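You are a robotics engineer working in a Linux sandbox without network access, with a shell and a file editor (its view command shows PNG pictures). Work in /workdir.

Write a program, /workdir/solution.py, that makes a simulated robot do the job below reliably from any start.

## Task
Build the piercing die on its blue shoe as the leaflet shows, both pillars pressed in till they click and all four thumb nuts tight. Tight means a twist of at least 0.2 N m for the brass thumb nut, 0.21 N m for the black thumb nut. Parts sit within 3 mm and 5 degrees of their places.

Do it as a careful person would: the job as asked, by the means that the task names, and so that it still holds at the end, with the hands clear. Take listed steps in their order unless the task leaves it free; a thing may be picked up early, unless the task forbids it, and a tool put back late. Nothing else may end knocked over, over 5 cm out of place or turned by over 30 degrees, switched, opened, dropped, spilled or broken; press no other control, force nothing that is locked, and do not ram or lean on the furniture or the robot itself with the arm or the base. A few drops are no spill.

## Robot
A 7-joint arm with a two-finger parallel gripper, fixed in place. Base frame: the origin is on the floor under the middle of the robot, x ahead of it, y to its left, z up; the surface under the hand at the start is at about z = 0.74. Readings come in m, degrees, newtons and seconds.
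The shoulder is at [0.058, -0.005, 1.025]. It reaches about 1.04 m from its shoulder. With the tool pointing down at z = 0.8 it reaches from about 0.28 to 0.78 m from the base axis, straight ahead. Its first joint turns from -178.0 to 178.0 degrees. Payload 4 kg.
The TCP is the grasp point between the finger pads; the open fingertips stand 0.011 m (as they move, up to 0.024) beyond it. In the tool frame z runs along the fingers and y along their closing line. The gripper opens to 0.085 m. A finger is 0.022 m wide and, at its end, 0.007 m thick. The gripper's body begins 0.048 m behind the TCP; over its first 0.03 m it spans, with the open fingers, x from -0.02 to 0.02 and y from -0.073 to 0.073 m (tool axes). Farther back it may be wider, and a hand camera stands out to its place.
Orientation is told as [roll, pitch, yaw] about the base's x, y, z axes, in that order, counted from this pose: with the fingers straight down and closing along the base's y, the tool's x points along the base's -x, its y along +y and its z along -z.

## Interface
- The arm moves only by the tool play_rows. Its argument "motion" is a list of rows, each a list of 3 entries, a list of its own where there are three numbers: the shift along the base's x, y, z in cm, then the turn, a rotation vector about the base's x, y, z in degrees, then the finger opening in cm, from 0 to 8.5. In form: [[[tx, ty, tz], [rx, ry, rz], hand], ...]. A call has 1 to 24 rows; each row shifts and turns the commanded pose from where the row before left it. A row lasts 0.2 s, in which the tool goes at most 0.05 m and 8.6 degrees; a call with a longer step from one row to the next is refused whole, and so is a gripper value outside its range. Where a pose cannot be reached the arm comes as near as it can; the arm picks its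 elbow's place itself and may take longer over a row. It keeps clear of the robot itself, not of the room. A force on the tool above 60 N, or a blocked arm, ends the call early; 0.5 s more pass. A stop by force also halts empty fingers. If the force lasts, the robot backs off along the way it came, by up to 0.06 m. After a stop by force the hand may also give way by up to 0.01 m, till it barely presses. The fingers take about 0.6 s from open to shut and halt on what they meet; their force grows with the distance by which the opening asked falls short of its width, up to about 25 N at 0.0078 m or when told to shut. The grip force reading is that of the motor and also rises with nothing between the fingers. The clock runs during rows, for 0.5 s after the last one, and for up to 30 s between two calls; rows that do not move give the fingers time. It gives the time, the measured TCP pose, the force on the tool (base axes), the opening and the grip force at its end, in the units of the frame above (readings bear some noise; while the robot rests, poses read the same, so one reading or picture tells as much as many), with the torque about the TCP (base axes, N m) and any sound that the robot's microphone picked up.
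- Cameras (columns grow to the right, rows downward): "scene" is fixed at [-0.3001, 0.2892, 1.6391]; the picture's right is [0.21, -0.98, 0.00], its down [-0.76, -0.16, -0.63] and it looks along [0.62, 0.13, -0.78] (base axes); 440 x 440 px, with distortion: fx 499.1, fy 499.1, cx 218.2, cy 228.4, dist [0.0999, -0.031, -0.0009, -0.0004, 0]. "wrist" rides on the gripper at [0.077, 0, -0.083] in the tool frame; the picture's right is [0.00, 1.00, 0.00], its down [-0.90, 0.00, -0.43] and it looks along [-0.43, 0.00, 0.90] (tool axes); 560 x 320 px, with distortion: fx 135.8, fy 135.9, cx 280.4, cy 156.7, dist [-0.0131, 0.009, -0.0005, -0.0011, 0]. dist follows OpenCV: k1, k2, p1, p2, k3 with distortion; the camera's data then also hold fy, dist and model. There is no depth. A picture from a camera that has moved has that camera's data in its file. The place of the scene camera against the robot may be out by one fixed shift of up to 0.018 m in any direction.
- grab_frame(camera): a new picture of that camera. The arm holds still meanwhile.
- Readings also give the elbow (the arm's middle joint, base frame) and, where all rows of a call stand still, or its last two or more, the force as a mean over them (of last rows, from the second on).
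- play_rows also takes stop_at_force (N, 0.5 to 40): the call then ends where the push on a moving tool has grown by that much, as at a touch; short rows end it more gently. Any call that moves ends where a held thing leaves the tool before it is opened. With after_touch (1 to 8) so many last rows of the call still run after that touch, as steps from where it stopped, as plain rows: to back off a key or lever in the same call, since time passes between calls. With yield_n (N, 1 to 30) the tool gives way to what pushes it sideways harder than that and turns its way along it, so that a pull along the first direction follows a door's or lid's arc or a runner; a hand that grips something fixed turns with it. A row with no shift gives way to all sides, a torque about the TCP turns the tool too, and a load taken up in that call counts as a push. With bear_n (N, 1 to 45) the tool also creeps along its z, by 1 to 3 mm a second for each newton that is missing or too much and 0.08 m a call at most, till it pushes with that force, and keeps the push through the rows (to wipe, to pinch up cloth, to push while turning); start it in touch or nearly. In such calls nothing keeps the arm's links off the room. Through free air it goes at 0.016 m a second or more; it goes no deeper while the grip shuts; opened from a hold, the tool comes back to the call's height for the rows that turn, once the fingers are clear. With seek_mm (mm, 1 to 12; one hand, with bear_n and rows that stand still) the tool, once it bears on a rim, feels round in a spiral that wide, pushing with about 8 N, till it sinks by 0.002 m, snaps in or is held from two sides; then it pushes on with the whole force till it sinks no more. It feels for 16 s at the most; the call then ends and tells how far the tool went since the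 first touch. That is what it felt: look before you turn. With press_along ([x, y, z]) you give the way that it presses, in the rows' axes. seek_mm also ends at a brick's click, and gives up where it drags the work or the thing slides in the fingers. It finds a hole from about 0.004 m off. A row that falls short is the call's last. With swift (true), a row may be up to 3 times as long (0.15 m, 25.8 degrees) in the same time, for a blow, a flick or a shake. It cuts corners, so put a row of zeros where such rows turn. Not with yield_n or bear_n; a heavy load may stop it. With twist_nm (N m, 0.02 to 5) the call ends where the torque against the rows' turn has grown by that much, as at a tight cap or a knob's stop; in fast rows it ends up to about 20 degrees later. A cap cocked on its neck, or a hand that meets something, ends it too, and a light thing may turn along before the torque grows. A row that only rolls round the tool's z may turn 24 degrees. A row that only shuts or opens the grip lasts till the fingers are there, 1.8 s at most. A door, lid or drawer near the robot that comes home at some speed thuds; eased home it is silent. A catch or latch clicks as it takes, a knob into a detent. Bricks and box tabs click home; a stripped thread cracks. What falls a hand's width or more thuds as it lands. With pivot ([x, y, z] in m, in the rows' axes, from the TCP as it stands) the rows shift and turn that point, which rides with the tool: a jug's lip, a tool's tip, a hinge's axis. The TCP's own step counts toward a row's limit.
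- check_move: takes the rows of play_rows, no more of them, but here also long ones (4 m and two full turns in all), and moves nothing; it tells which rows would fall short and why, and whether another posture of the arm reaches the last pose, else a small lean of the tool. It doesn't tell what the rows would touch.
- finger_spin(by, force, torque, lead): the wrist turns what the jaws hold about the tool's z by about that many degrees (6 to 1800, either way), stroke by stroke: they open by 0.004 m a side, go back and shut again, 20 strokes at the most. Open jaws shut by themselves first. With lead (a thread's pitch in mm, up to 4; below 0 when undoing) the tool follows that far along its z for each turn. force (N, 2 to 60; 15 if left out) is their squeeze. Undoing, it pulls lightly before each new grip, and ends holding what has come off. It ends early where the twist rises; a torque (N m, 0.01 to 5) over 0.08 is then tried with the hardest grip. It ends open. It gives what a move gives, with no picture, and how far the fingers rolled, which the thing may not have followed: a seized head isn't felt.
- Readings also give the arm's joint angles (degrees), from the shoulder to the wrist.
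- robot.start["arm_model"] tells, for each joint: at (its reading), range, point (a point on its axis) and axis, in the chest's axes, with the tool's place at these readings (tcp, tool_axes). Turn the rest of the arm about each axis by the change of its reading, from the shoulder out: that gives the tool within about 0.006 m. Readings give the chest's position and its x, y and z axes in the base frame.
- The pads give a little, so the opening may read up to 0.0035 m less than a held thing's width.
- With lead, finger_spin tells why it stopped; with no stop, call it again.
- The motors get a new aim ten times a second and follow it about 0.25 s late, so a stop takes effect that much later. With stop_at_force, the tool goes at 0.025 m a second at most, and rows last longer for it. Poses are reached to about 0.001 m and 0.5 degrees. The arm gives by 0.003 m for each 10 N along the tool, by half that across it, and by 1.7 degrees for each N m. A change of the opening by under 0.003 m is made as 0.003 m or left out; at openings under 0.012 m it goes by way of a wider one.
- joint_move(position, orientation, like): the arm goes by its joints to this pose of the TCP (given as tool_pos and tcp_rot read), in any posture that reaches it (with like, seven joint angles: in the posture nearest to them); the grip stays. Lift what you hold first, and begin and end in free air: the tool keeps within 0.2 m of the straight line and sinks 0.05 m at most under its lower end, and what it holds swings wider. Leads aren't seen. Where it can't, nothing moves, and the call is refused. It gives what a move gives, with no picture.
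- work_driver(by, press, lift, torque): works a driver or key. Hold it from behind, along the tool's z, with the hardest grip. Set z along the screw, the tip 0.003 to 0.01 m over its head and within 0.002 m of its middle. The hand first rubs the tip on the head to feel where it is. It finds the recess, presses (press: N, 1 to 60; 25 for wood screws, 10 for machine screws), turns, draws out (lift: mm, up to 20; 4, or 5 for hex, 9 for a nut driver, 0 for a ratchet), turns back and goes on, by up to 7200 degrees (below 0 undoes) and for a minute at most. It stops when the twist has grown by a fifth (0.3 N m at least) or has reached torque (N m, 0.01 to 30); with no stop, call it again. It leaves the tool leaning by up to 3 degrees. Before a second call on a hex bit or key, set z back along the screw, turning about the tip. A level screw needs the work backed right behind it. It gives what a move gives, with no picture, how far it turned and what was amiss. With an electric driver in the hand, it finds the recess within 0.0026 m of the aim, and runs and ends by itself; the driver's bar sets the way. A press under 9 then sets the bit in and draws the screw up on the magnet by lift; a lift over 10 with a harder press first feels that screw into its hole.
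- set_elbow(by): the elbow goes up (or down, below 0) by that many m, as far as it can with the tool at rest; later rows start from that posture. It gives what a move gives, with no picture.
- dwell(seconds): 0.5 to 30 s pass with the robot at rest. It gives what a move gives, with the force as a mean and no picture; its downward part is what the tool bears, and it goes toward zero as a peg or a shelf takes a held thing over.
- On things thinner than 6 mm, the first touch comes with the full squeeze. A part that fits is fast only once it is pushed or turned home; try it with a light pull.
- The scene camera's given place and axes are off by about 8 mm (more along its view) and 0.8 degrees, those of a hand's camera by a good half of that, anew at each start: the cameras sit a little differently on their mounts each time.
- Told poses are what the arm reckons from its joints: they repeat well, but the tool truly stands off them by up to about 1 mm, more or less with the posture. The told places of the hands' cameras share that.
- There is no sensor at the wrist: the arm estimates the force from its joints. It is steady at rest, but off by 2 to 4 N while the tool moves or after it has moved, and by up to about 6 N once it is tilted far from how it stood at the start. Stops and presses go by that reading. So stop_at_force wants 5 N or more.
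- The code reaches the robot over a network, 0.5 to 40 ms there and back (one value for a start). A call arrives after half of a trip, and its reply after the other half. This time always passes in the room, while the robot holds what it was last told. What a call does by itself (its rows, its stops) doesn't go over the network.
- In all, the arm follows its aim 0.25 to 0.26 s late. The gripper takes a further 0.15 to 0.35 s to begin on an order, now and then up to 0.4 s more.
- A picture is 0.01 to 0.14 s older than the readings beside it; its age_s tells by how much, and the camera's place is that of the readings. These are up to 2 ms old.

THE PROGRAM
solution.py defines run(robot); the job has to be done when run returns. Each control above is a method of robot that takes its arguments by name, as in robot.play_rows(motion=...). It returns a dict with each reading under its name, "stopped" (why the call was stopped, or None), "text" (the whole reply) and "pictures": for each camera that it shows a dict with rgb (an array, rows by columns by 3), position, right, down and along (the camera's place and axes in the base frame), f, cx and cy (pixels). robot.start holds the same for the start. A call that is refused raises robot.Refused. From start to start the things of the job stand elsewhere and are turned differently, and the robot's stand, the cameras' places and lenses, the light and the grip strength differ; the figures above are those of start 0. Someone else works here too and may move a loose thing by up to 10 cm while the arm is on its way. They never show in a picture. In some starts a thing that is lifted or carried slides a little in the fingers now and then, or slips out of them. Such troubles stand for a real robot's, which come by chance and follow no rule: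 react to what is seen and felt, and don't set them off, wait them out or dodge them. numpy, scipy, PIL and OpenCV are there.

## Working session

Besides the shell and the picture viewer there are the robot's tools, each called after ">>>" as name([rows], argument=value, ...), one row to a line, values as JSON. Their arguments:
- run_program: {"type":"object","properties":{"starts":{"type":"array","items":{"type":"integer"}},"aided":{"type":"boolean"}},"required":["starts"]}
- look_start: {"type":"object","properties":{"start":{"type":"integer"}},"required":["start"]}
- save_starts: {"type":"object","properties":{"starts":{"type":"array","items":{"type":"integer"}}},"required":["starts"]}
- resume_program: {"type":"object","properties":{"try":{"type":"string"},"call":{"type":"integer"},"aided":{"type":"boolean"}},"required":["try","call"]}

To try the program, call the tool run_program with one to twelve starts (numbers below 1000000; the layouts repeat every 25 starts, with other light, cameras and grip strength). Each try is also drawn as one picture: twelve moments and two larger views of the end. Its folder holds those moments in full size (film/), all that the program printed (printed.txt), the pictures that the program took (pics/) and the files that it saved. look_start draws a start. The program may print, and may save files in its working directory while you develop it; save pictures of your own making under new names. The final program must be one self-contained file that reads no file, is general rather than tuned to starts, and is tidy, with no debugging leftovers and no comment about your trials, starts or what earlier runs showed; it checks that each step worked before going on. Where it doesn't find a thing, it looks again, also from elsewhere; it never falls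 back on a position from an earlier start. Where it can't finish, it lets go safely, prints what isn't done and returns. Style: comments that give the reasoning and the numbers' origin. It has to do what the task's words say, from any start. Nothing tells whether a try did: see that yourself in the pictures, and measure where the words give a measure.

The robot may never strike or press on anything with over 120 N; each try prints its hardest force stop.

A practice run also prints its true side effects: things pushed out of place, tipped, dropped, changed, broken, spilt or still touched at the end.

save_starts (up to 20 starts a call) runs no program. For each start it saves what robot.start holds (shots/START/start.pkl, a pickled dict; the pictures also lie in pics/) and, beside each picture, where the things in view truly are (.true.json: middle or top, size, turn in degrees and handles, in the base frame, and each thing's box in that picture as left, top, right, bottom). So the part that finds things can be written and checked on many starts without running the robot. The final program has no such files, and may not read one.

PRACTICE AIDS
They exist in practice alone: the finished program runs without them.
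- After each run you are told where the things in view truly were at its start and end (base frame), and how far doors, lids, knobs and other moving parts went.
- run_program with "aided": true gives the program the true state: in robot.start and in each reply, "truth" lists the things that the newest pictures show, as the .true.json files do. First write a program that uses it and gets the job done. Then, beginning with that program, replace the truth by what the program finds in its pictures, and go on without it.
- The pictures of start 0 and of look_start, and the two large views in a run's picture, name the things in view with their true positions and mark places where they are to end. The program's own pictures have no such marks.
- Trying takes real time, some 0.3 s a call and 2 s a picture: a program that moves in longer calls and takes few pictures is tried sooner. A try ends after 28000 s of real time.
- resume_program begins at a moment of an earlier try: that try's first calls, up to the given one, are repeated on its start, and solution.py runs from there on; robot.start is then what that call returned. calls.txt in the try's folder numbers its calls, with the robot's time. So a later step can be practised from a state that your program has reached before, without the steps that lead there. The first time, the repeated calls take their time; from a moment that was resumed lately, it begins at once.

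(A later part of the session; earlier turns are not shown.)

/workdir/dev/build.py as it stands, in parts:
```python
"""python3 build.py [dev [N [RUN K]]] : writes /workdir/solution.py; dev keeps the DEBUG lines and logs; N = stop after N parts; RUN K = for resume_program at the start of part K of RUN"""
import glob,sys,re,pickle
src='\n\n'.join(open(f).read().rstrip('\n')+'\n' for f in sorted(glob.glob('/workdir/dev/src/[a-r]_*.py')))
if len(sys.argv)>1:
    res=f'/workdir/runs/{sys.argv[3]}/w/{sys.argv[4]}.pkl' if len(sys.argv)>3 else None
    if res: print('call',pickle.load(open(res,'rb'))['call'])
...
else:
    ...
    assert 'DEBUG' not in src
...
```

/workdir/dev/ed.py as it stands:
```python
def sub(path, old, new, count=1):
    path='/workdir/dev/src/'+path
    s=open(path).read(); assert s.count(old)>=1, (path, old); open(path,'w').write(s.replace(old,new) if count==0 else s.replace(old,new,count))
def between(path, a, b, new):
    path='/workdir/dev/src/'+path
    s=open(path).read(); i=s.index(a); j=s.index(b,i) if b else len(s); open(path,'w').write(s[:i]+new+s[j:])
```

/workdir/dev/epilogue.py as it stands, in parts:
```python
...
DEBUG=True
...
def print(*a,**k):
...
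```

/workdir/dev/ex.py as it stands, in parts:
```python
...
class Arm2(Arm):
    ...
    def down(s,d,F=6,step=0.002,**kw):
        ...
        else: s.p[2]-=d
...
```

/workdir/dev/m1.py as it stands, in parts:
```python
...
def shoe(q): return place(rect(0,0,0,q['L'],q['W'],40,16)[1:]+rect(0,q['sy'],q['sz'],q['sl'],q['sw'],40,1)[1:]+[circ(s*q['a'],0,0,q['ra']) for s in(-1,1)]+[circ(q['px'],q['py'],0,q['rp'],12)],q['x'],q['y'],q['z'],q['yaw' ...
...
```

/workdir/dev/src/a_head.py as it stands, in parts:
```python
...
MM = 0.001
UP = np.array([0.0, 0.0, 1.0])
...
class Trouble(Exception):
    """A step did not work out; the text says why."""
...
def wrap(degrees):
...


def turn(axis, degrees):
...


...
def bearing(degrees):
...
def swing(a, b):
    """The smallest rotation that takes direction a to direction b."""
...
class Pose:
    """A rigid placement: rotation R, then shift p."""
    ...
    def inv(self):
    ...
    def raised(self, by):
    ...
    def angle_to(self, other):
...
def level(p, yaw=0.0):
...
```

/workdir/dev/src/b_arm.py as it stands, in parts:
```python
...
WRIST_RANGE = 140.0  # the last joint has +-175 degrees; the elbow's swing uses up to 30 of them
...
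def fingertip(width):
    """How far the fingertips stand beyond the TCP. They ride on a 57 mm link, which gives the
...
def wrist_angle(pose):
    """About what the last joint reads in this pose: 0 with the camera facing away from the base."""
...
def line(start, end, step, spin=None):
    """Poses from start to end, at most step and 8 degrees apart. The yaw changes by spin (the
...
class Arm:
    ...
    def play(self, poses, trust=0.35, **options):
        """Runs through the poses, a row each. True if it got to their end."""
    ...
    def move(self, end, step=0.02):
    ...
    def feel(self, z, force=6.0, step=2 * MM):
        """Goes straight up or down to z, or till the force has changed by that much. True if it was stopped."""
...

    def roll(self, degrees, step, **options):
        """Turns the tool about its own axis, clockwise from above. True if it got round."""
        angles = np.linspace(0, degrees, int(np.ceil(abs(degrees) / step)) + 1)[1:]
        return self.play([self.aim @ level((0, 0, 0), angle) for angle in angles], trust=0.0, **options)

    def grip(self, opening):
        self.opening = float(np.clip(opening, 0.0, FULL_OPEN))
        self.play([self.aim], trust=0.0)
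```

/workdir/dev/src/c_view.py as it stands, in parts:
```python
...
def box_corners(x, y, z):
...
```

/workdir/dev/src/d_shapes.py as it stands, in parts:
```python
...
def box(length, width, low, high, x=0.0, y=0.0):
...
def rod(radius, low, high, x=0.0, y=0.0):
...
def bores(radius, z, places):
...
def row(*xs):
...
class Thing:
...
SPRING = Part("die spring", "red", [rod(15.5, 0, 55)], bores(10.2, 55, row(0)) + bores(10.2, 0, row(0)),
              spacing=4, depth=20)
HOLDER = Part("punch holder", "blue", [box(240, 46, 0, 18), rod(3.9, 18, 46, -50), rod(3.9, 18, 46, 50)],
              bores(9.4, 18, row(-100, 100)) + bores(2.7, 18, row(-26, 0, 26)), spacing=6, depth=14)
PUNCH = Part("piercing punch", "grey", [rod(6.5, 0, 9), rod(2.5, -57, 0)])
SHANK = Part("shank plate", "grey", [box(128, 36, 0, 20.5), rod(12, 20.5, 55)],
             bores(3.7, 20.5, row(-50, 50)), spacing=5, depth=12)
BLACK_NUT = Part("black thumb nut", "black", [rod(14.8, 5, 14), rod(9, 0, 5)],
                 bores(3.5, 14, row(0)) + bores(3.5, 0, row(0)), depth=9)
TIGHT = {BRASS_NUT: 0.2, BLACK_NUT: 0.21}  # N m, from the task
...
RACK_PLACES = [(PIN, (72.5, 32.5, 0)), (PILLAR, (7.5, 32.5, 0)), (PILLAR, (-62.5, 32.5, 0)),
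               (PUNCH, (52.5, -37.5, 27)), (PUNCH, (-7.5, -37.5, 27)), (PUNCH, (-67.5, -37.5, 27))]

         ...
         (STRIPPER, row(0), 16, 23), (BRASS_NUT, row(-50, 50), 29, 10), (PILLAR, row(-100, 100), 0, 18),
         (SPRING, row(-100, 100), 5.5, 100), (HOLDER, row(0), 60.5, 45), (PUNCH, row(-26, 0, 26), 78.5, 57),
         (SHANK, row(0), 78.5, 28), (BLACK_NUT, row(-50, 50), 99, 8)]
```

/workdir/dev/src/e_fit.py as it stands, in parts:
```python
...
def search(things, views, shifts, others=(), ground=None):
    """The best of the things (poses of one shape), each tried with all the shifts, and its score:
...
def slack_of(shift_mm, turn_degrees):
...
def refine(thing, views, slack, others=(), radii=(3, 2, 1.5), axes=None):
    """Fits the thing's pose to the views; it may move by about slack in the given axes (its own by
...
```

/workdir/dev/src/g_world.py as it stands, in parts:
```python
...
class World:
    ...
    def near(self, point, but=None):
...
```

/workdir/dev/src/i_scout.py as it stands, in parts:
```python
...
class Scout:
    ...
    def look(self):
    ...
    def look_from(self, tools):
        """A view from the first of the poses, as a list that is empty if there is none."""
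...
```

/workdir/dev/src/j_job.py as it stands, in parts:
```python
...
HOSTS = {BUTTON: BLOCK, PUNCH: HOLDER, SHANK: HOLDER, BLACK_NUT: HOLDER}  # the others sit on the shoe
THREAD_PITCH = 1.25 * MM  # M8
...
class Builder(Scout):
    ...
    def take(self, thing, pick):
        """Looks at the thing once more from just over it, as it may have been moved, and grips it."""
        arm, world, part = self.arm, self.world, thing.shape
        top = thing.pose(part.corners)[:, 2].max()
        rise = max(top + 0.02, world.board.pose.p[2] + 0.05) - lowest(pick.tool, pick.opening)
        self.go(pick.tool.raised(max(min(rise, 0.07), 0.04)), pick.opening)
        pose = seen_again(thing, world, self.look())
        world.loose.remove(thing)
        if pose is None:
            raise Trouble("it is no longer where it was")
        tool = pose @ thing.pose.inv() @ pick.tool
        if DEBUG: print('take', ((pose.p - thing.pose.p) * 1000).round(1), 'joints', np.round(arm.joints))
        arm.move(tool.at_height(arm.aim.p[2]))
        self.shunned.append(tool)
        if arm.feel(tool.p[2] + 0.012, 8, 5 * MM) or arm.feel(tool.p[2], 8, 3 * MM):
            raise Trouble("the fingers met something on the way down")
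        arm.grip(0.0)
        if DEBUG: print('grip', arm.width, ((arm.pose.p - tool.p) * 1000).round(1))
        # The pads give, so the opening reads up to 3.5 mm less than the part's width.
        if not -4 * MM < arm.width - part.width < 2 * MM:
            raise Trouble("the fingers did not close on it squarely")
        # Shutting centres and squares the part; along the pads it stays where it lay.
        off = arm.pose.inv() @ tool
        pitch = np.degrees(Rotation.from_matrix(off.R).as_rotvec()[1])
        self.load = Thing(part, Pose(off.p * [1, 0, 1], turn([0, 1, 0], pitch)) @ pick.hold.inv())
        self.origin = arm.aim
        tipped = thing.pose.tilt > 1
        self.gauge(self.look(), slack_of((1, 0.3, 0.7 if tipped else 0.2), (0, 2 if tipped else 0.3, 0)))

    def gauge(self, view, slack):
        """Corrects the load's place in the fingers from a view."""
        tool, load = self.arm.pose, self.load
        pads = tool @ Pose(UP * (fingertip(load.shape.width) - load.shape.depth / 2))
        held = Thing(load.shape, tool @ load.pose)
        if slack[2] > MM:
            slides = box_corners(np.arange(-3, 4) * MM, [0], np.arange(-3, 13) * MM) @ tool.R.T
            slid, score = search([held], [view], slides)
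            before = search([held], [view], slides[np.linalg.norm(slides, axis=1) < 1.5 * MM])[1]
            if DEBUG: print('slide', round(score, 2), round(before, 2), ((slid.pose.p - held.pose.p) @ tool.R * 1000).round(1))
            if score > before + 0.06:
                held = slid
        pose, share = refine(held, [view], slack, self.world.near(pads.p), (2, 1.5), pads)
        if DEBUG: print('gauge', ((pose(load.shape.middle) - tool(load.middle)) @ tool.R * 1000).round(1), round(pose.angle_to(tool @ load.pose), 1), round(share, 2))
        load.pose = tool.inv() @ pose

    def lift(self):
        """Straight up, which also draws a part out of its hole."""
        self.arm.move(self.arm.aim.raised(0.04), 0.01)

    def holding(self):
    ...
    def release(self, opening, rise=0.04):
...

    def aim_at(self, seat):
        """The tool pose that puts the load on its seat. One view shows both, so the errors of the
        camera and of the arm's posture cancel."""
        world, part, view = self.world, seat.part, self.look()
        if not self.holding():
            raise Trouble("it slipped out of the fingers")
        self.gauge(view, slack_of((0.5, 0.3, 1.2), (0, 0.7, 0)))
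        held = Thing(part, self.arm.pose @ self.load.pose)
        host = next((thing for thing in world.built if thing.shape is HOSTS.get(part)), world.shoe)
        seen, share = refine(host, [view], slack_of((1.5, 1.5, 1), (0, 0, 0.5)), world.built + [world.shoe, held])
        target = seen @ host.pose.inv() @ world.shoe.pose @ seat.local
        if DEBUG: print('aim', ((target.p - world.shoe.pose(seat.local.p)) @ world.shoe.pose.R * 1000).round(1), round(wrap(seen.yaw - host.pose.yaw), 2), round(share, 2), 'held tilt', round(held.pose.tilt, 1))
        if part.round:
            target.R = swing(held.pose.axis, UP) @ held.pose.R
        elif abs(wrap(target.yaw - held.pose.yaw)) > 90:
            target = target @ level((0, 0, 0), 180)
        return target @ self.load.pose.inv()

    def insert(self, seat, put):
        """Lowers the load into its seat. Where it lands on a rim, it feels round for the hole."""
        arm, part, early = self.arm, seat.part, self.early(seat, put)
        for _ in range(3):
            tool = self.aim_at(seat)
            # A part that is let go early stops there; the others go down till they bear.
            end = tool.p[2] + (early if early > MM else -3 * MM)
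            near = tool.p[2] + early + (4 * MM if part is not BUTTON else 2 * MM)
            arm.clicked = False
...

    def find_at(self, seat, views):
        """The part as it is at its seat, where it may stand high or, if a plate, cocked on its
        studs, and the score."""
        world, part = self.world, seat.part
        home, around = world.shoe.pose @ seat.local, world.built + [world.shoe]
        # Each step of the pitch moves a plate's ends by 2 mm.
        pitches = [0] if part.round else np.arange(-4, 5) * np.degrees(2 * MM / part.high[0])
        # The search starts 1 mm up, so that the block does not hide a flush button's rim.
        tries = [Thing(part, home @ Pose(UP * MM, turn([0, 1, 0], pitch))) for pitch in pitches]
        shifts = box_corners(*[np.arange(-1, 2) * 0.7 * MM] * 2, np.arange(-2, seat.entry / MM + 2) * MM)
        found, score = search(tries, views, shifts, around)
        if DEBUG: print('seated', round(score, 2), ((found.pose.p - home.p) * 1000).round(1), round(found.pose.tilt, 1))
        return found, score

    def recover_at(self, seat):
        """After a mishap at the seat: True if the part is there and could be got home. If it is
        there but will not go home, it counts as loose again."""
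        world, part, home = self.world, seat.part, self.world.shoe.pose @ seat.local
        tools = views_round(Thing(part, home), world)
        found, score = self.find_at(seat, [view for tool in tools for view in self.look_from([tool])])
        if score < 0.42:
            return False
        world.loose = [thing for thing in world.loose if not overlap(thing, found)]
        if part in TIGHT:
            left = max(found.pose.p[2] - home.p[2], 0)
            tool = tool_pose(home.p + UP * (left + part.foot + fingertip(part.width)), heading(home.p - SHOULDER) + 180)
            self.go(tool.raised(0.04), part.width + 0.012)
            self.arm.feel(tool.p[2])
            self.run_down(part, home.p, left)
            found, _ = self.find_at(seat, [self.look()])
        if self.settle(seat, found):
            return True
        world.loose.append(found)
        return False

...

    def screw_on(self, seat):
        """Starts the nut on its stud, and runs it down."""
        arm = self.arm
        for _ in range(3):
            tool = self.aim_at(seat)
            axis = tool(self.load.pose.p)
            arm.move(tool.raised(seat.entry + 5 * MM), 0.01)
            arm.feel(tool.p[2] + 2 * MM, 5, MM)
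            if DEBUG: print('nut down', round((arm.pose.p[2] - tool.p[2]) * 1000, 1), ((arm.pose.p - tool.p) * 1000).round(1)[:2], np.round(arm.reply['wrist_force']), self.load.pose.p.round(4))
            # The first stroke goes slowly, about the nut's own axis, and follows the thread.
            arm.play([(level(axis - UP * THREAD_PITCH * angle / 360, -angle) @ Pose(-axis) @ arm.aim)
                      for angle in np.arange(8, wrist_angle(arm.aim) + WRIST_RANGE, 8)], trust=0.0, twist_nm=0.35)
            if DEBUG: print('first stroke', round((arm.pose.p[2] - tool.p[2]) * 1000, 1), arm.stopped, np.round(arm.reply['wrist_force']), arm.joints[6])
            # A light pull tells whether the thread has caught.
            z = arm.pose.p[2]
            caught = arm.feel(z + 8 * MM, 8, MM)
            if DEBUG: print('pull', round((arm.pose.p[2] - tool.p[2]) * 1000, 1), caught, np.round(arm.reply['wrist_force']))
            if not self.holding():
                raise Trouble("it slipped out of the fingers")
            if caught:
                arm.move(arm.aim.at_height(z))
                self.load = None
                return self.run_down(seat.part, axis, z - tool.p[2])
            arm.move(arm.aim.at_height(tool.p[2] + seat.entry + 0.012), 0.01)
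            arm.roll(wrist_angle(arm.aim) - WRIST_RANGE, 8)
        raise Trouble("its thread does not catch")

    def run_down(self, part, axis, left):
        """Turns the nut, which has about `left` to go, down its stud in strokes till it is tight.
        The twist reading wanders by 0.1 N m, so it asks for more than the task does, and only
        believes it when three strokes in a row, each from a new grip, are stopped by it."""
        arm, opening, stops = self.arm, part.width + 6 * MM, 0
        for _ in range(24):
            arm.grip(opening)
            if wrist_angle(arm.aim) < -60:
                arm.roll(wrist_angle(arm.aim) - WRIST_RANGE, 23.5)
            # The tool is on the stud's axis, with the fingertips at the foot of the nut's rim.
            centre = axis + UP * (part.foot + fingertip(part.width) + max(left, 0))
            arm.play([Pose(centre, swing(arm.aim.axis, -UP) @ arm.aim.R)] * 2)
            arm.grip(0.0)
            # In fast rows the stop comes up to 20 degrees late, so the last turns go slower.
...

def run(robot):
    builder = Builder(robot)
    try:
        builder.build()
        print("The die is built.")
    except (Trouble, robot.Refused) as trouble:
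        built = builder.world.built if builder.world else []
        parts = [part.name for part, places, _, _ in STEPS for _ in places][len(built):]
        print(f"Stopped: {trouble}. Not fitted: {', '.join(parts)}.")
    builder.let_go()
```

View /workdir/tmp/m.png

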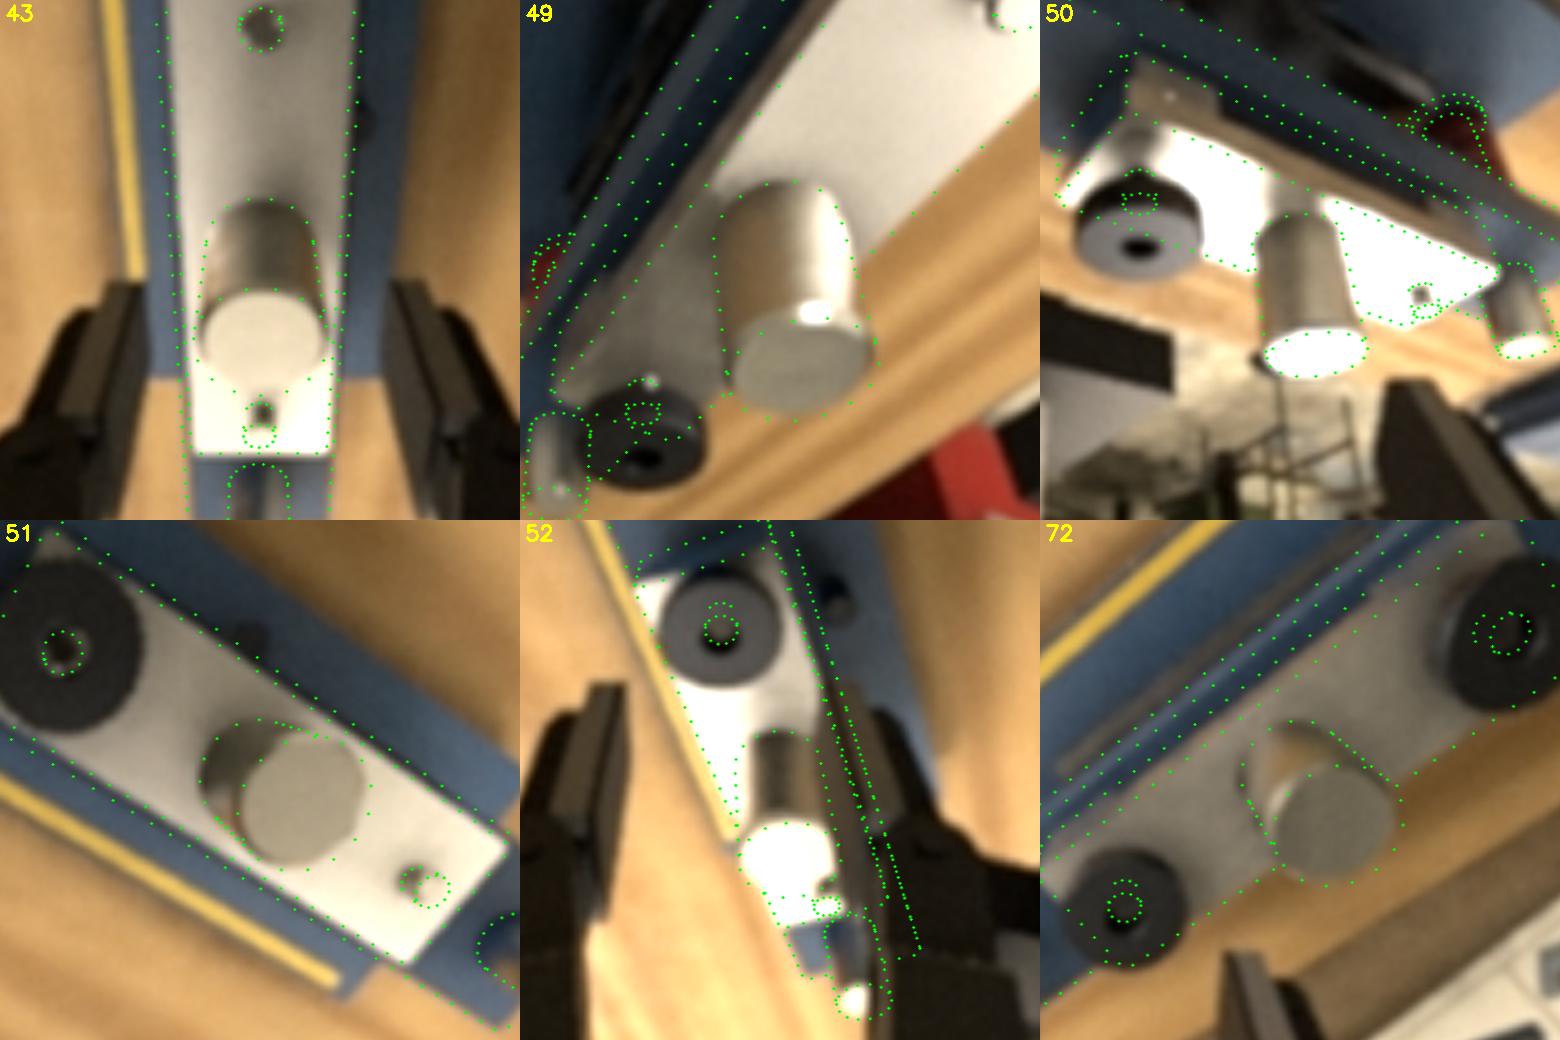

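```bash
cd /workdir/dev; python3 - <<'E'
import sys; sys.path.insert(0,'/workdir/dev')
from ed import *
sub('d_shapes.py','[rod(6.5, 0, 9), rod(2.5, -57, 0)])','[rod(6.5, 0, 10), rod(2.5, -56, 0)], depth=9)')
sub('d_shapes.py','''[box(128, 36, 0, 20.5), rod(12, 20.5, 55)],
             bores(3.7, 20.5, row(-50, 50))''','''[box(128, 36, 0, 20), rod(12, 20, 55)],
             bores(3.7, 20, row(-50, 50))''')
sub('d_shapes.py','-37.5, 27)','-37.5, 26)',0)
between('d_shapes.py','         (SPRING, row(-100, 100), 5.5',None,'''         (SPRING, row(-100, 100), 5, 100), (HOLDER, row(0), 60, 45), (PUNCH, row(-26, 0, 26), 78, 56),
         (SHANK, row(0), 78, 28), (BLACK_NUT, row(-50, 50), 98, 8)]
''')
between('b_arm.py','    def roll(self','    def grip','''    def roll(self, degrees, step=13.0, lead=0.0, **options):
        """Turns the tool about its own axis, clockwise from above, and sinks by lead for each turn.
        True if it got round. Rows of over 13 degrees outrun the last joint and swing the elbow."""
        angles = np.linspace(0, degrees, int(np.ceil(abs(degrees) / step)) + 1)[1:]
        return self.play([self.aim @ level(UP * lead * angle / 360, angle) for angle in angles], trust=0.0, **options)

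''')
between('j_job.py','    def screw_on(','def run(robot)','''    def screw_on(self, seat):
        """Starts the nut on its stud, and runs it down."""
        arm = self.arm
        for wobble in np.array([0.6, 1.3, 2.0]) * MM:
            tool = self.aim_at(seat)
            axis = tool(self.load.pose.p)
            arm.move(tool.raised(seat.entry + 5 * MM), 0.01)
            arm.feel(tool.p[2] + 2 * MM, 5, MM)
            if DEBUG: print('nut down', round((arm.pose.p[2] - tool.p[2]) * 1000, 1), ((arm.pose.p - tool.p) * 1000).round(1)[:2], np.round(arm.reply['wrist_force']), self.load.pose.p.round(4))
            # The first stroke is about the nut's own axis, which circles a little to find the stud's tip.
            stroke = wrist_angle(arm.aim) + WRIST_RANGE
            circling = [(stroke * t, wobble * np.sin(np.pi * t) * bearing(1080 * t)) for t in np.arange(1, 37) / 36]
            arm.play([level(axis + aside - UP * THREAD_PITCH * angle / 360, -angle) @ Pose(-axis) @ arm.aim
                      for angle, aside in circling], trust=0.0)
            arm.feel(tool.p[2] + 2 * MM, 5, MM)
            if DEBUG: print('first stroke', round((arm.pose.p[2] - tool.p[2]) * 1000, 1), np.round(arm.reply['wrist_force']))
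            # A nut that is on does not let itself be pushed aside. (A pull would lift the holder.)
            start = arm.aim
            caught = not arm.play(line(start, start @ Pose((0, 5 * MM, 0)), MM), trust=0.0, stop_at_force=8)
            if DEBUG: print('nudge', ((arm.pose.p - start.p) * 1000).round(1), caught, np.round(arm.reply['wrist_force']))
            if not self.holding():
                raise Trouble("it slipped out of the fingers")
            if caught and start.p[2] - tool.p[2] < seat.entry + 2 * MM:
                arm.move(start)
                self.load = None
                return self.run_down(seat.part, axis, start.p[2] - tool.p[2])
            if arm.feel(tool.p[2] + seat.entry + 0.012, 15):
                break
            arm.roll(-stroke)
        raise Trouble("its thread does not catch")

    def run_down(self, part, axis, left):
        """Turns the nut, which has about `left` to go, down its stud in strokes till it is tight.
        The twist reading wanders by 0.1 N m, so it asks for more than the task does, and only
        believes it when three strokes in a row, each from a new grip, are stopped by it."""
        arm, opening, stops = self.arm, part.width + 6 * MM, 0
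        for _ in range(24):
            arm.grip(opening)
            if wrist_angle(arm.aim) < -80:
                arm.roll(wrist_angle(arm.aim) - WRIST_RANGE)
            # The tool is on the stud's axis, with the fingertips at the foot of the nut's rim.
            centre = axis + UP * (part.foot + fingertip(part.width) + max(left, 0))
            arm.play([Pose(centre, swing(arm.aim.axis, -UP) @ arm.aim.R)] * 2)
            arm.grip(0.0)
            before = wrist_angle(arm.aim)
            free = arm.roll(before + WRIST_RANGE, 8 if stops else 13, THREAD_PITCH, twist_nm=TIGHT[part] + 0.07)
            turned = before - wrist_angle(arm.aim)
            left -= THREAD_PITCH * turned / 360
            stops = 0 if free else stops + 1 if turned < 45 else 1
            if DEBUG: print('stroke', round(left * 1000, 1), round(before), round(turned), stops, arm.reply['torque'][2], np.round(arm.reply['wrist_force']), np.round(arm.joints), arm.width, arm.reply['grip_force'])
            if stops == 3:
                # A last pinch takes it to where the pads slip, at about 0.4 N m.
                arm.roll(15, 5)
                if DEBUG: print('pinch', arm.reply['torque'][2])
                return self.release(opening)
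        raise Trouble("it does not get tight")


''')
between('j_job.py','    def gauge(self','    def lift','''    def gauge(self, view, slack):
        """Corrects the load's place in the fingers from a view. One view tells little about how far
        away the load is, so its depth in the fingers is only changed much if it has clearly slid."""
        tool, load = self.arm.pose, self.load
        pads = tool @ Pose(UP * (fingertip(load.shape.width) - load.shape.depth / 2))
        held = Thing(load.shape, tool @ load.pose)
        slides = box_corners(np.arange(-3, 4) * MM, [0], np.arange(-3, 13) * MM) @ tool.R.T
        slid, score = search([held], [view], slides)
        before = search([held], [view], slides[np.linalg.norm(slides, axis=1) < 1.5 * MM])[1]
        if DEBUG: print('slide', round(score, 2), round(before, 2), ((slid.pose.p - held.pose.p) @ tool.R * 1000).round(1), 'SLID' * bool(score > before + 0.06))
        if score > before + 0.06:
            held, slack = slid, np.maximum(slack, slack_of((1, 0, 1), (0, 2, 0)))
        pose, share = refine(held, [view], slack, self.world.near(pads.p), (2, 1.5), pads)
        if DEBUG: print('gauge', ((pose(load.shape.middle) - tool(load.middle)) @ tool.R * 1000).round(1), round(pose.angle_to(tool @ load.pose), 1), round(share, 2))
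        load.pose = tool.inv() @ pose

''')
sub('j_job.py','slack_of((1, 0.3, 0.7 if tipped else 0.2), (0, 2 if tipped else 0.3, 0))','slack_of((1, 0.3, 0.5 if tipped else 0), (0, 2 if tipped else 0.3, 0))')
between('j_job.py','    def aim_at(','    def insert','''    def seat_in(self, seat, views, load=()):
        """The seat's pose as the views have it, from the edges of what it lies on."""
        world = self.world
        host = next((thing for thing in world.built if thing.shape is HOSTS.get(seat.part)), world.shoe)
        seen, share = refine(host, views, slack_of((1.5, 1.5, 0.5), (0, 0, 0.5)), [world.shoe, *world.built, *load])
        if DEBUG: print('aim', (((seen @ host.pose.inv() @ world.shoe.pose @ seat.local).p - world.shoe.pose(seat.local.p)) @ world.shoe.pose.R * 1000).round(1), round(wrap(seen.yaw - host.pose.yaw), 2), round(share, 2), [round(t.pose.tilt, 1) for t in load])
        return seen @ host.pose.inv() @ world.shoe.pose @ seat.local

    def aim_at(self, seat):
        """The tool pose that puts the load on its seat. One view shows both, so the errors of the
        camera and of the arm's posture cancel."""
        part, view = seat.part, self.look()
        if not self.holding():
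            raise Trouble("it slipped out of the fingers")
        self.gauge(view, slack_of((0.5, 0.3, 0), (0, 0.7, 0)))
        held = Thing(part, self.arm.pose @ self.load.pose)
        target = self.seat_in(seat, [view], [held])
        if part.round:
            target.R = swing(held.pose.axis, UP) @ held.pose.R
        elif abs(wrap(target.yaw - held.pose.yaw)) > 90:
            target = target @ level((0, 0, 0), 180)
        return target @ self.load.pose.inv()

''')
between('j_job.py','    def find_at(','    def recover_at','''    def find_at(self, seat, views):
        """The part as it is at its seat, where it may stand high or, if a plate, cocked on its
        studs, and the score."""
        world, part = self.world, seat.part
        known = world.shoe.pose @ seat.local
        home = self.seat_in(seat, views, [Thing(part, known)])
        # Each step of the pitch moves a plate's ends by 2 mm.
        pitches = [0] if part.round else np.arange(-4, 5) * np.degrees(2 * MM / part.high[0])
        # The search starts 1 mm up, so that the block does not hide a flush button's rim.
        tries = [Thing(part, home @ Pose(UP * MM, turn([0, 1, 0], pitch))) for pitch in pitches]
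        shifts = box_corners(*[np.arange(-1, 2) * 0.5 * MM] * 2, np.arange(-2, seat.entry / MM + 2) * MM)
        found, score = search(tries, views, shifts, world.built + [world.shoe])
        if DEBUG: print('seated', round(score, 2), ((found.pose.p - home.p) * 1000).round(1), round(found.pose.tilt, 1))
        return Thing(part, known @ home.inv() @ found.pose), score

''')
sub('j_job.py','''        found, score = self.find_at(seat, [view for tool in tools for view in self.look_from([tool])])
        if score < 0.42:''','''        views = [view for tool in tools for view in self.look_from([tool])]
        found, score = self.find_at(seat, views) if views else (None, 0.0)
        if score < 0.42:''')
E
head -32 ../runs/017_start10/log.txt | cut -c1-150 | grep -e study -e ==; head -32 ../runs/017_start4/log.txt | cut -c1-150 | grep -e study -e ==;  head -32 ../runs/017_start6/log.txt | cut -c1-150 | grep -e study -e ==; python3 build.py dev; cp -r src /workdir/dev/src_019
```

```text
64 [30|13|81] == stop pin 0.0
107 [49|17|108] == die block 0.0
146 [72|21|150] == die button -26.0
109 [40|16|101] study black thumb nut -> ('black thumb nut', np.float64(0.57), array([219., 129., -15.]), np.float64(0.0), -53)
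125 [47|19|112] study brass thumb nut -> ('brass thumb nut', np.float64(0.63), array([ 291.8, -233.4,  -15. ]), np.float64(0.0), -9)
125 [47|19|112] == stop pin 0.0
153 [66|23|136] == die block 0.0
184 [86|27|170] == die button -26.0
106 [37|16|107] study stripper plate -> ('stripper plate', np.float64(0.56), array([-398.4,    6.2,  -15.5]), np.float64(0.0), 196)
128 [44|19|120] study stripper plate -> ('shank plate', np.float64(0.46), array([ 273. , -223.6,    5.5]), np.float64(0.0), 231)
146 [52|22|132] study die spring -> ('die spring', np.float64(0.57), array([277.9, 173.7, -19.1]), np.float64(89.5), 89)
146 [52|22|132] == stop pin 0.0
175 [71|26|158] == die block 0.0
206 [91|30|193] == die button -26.0
1969 lines
```

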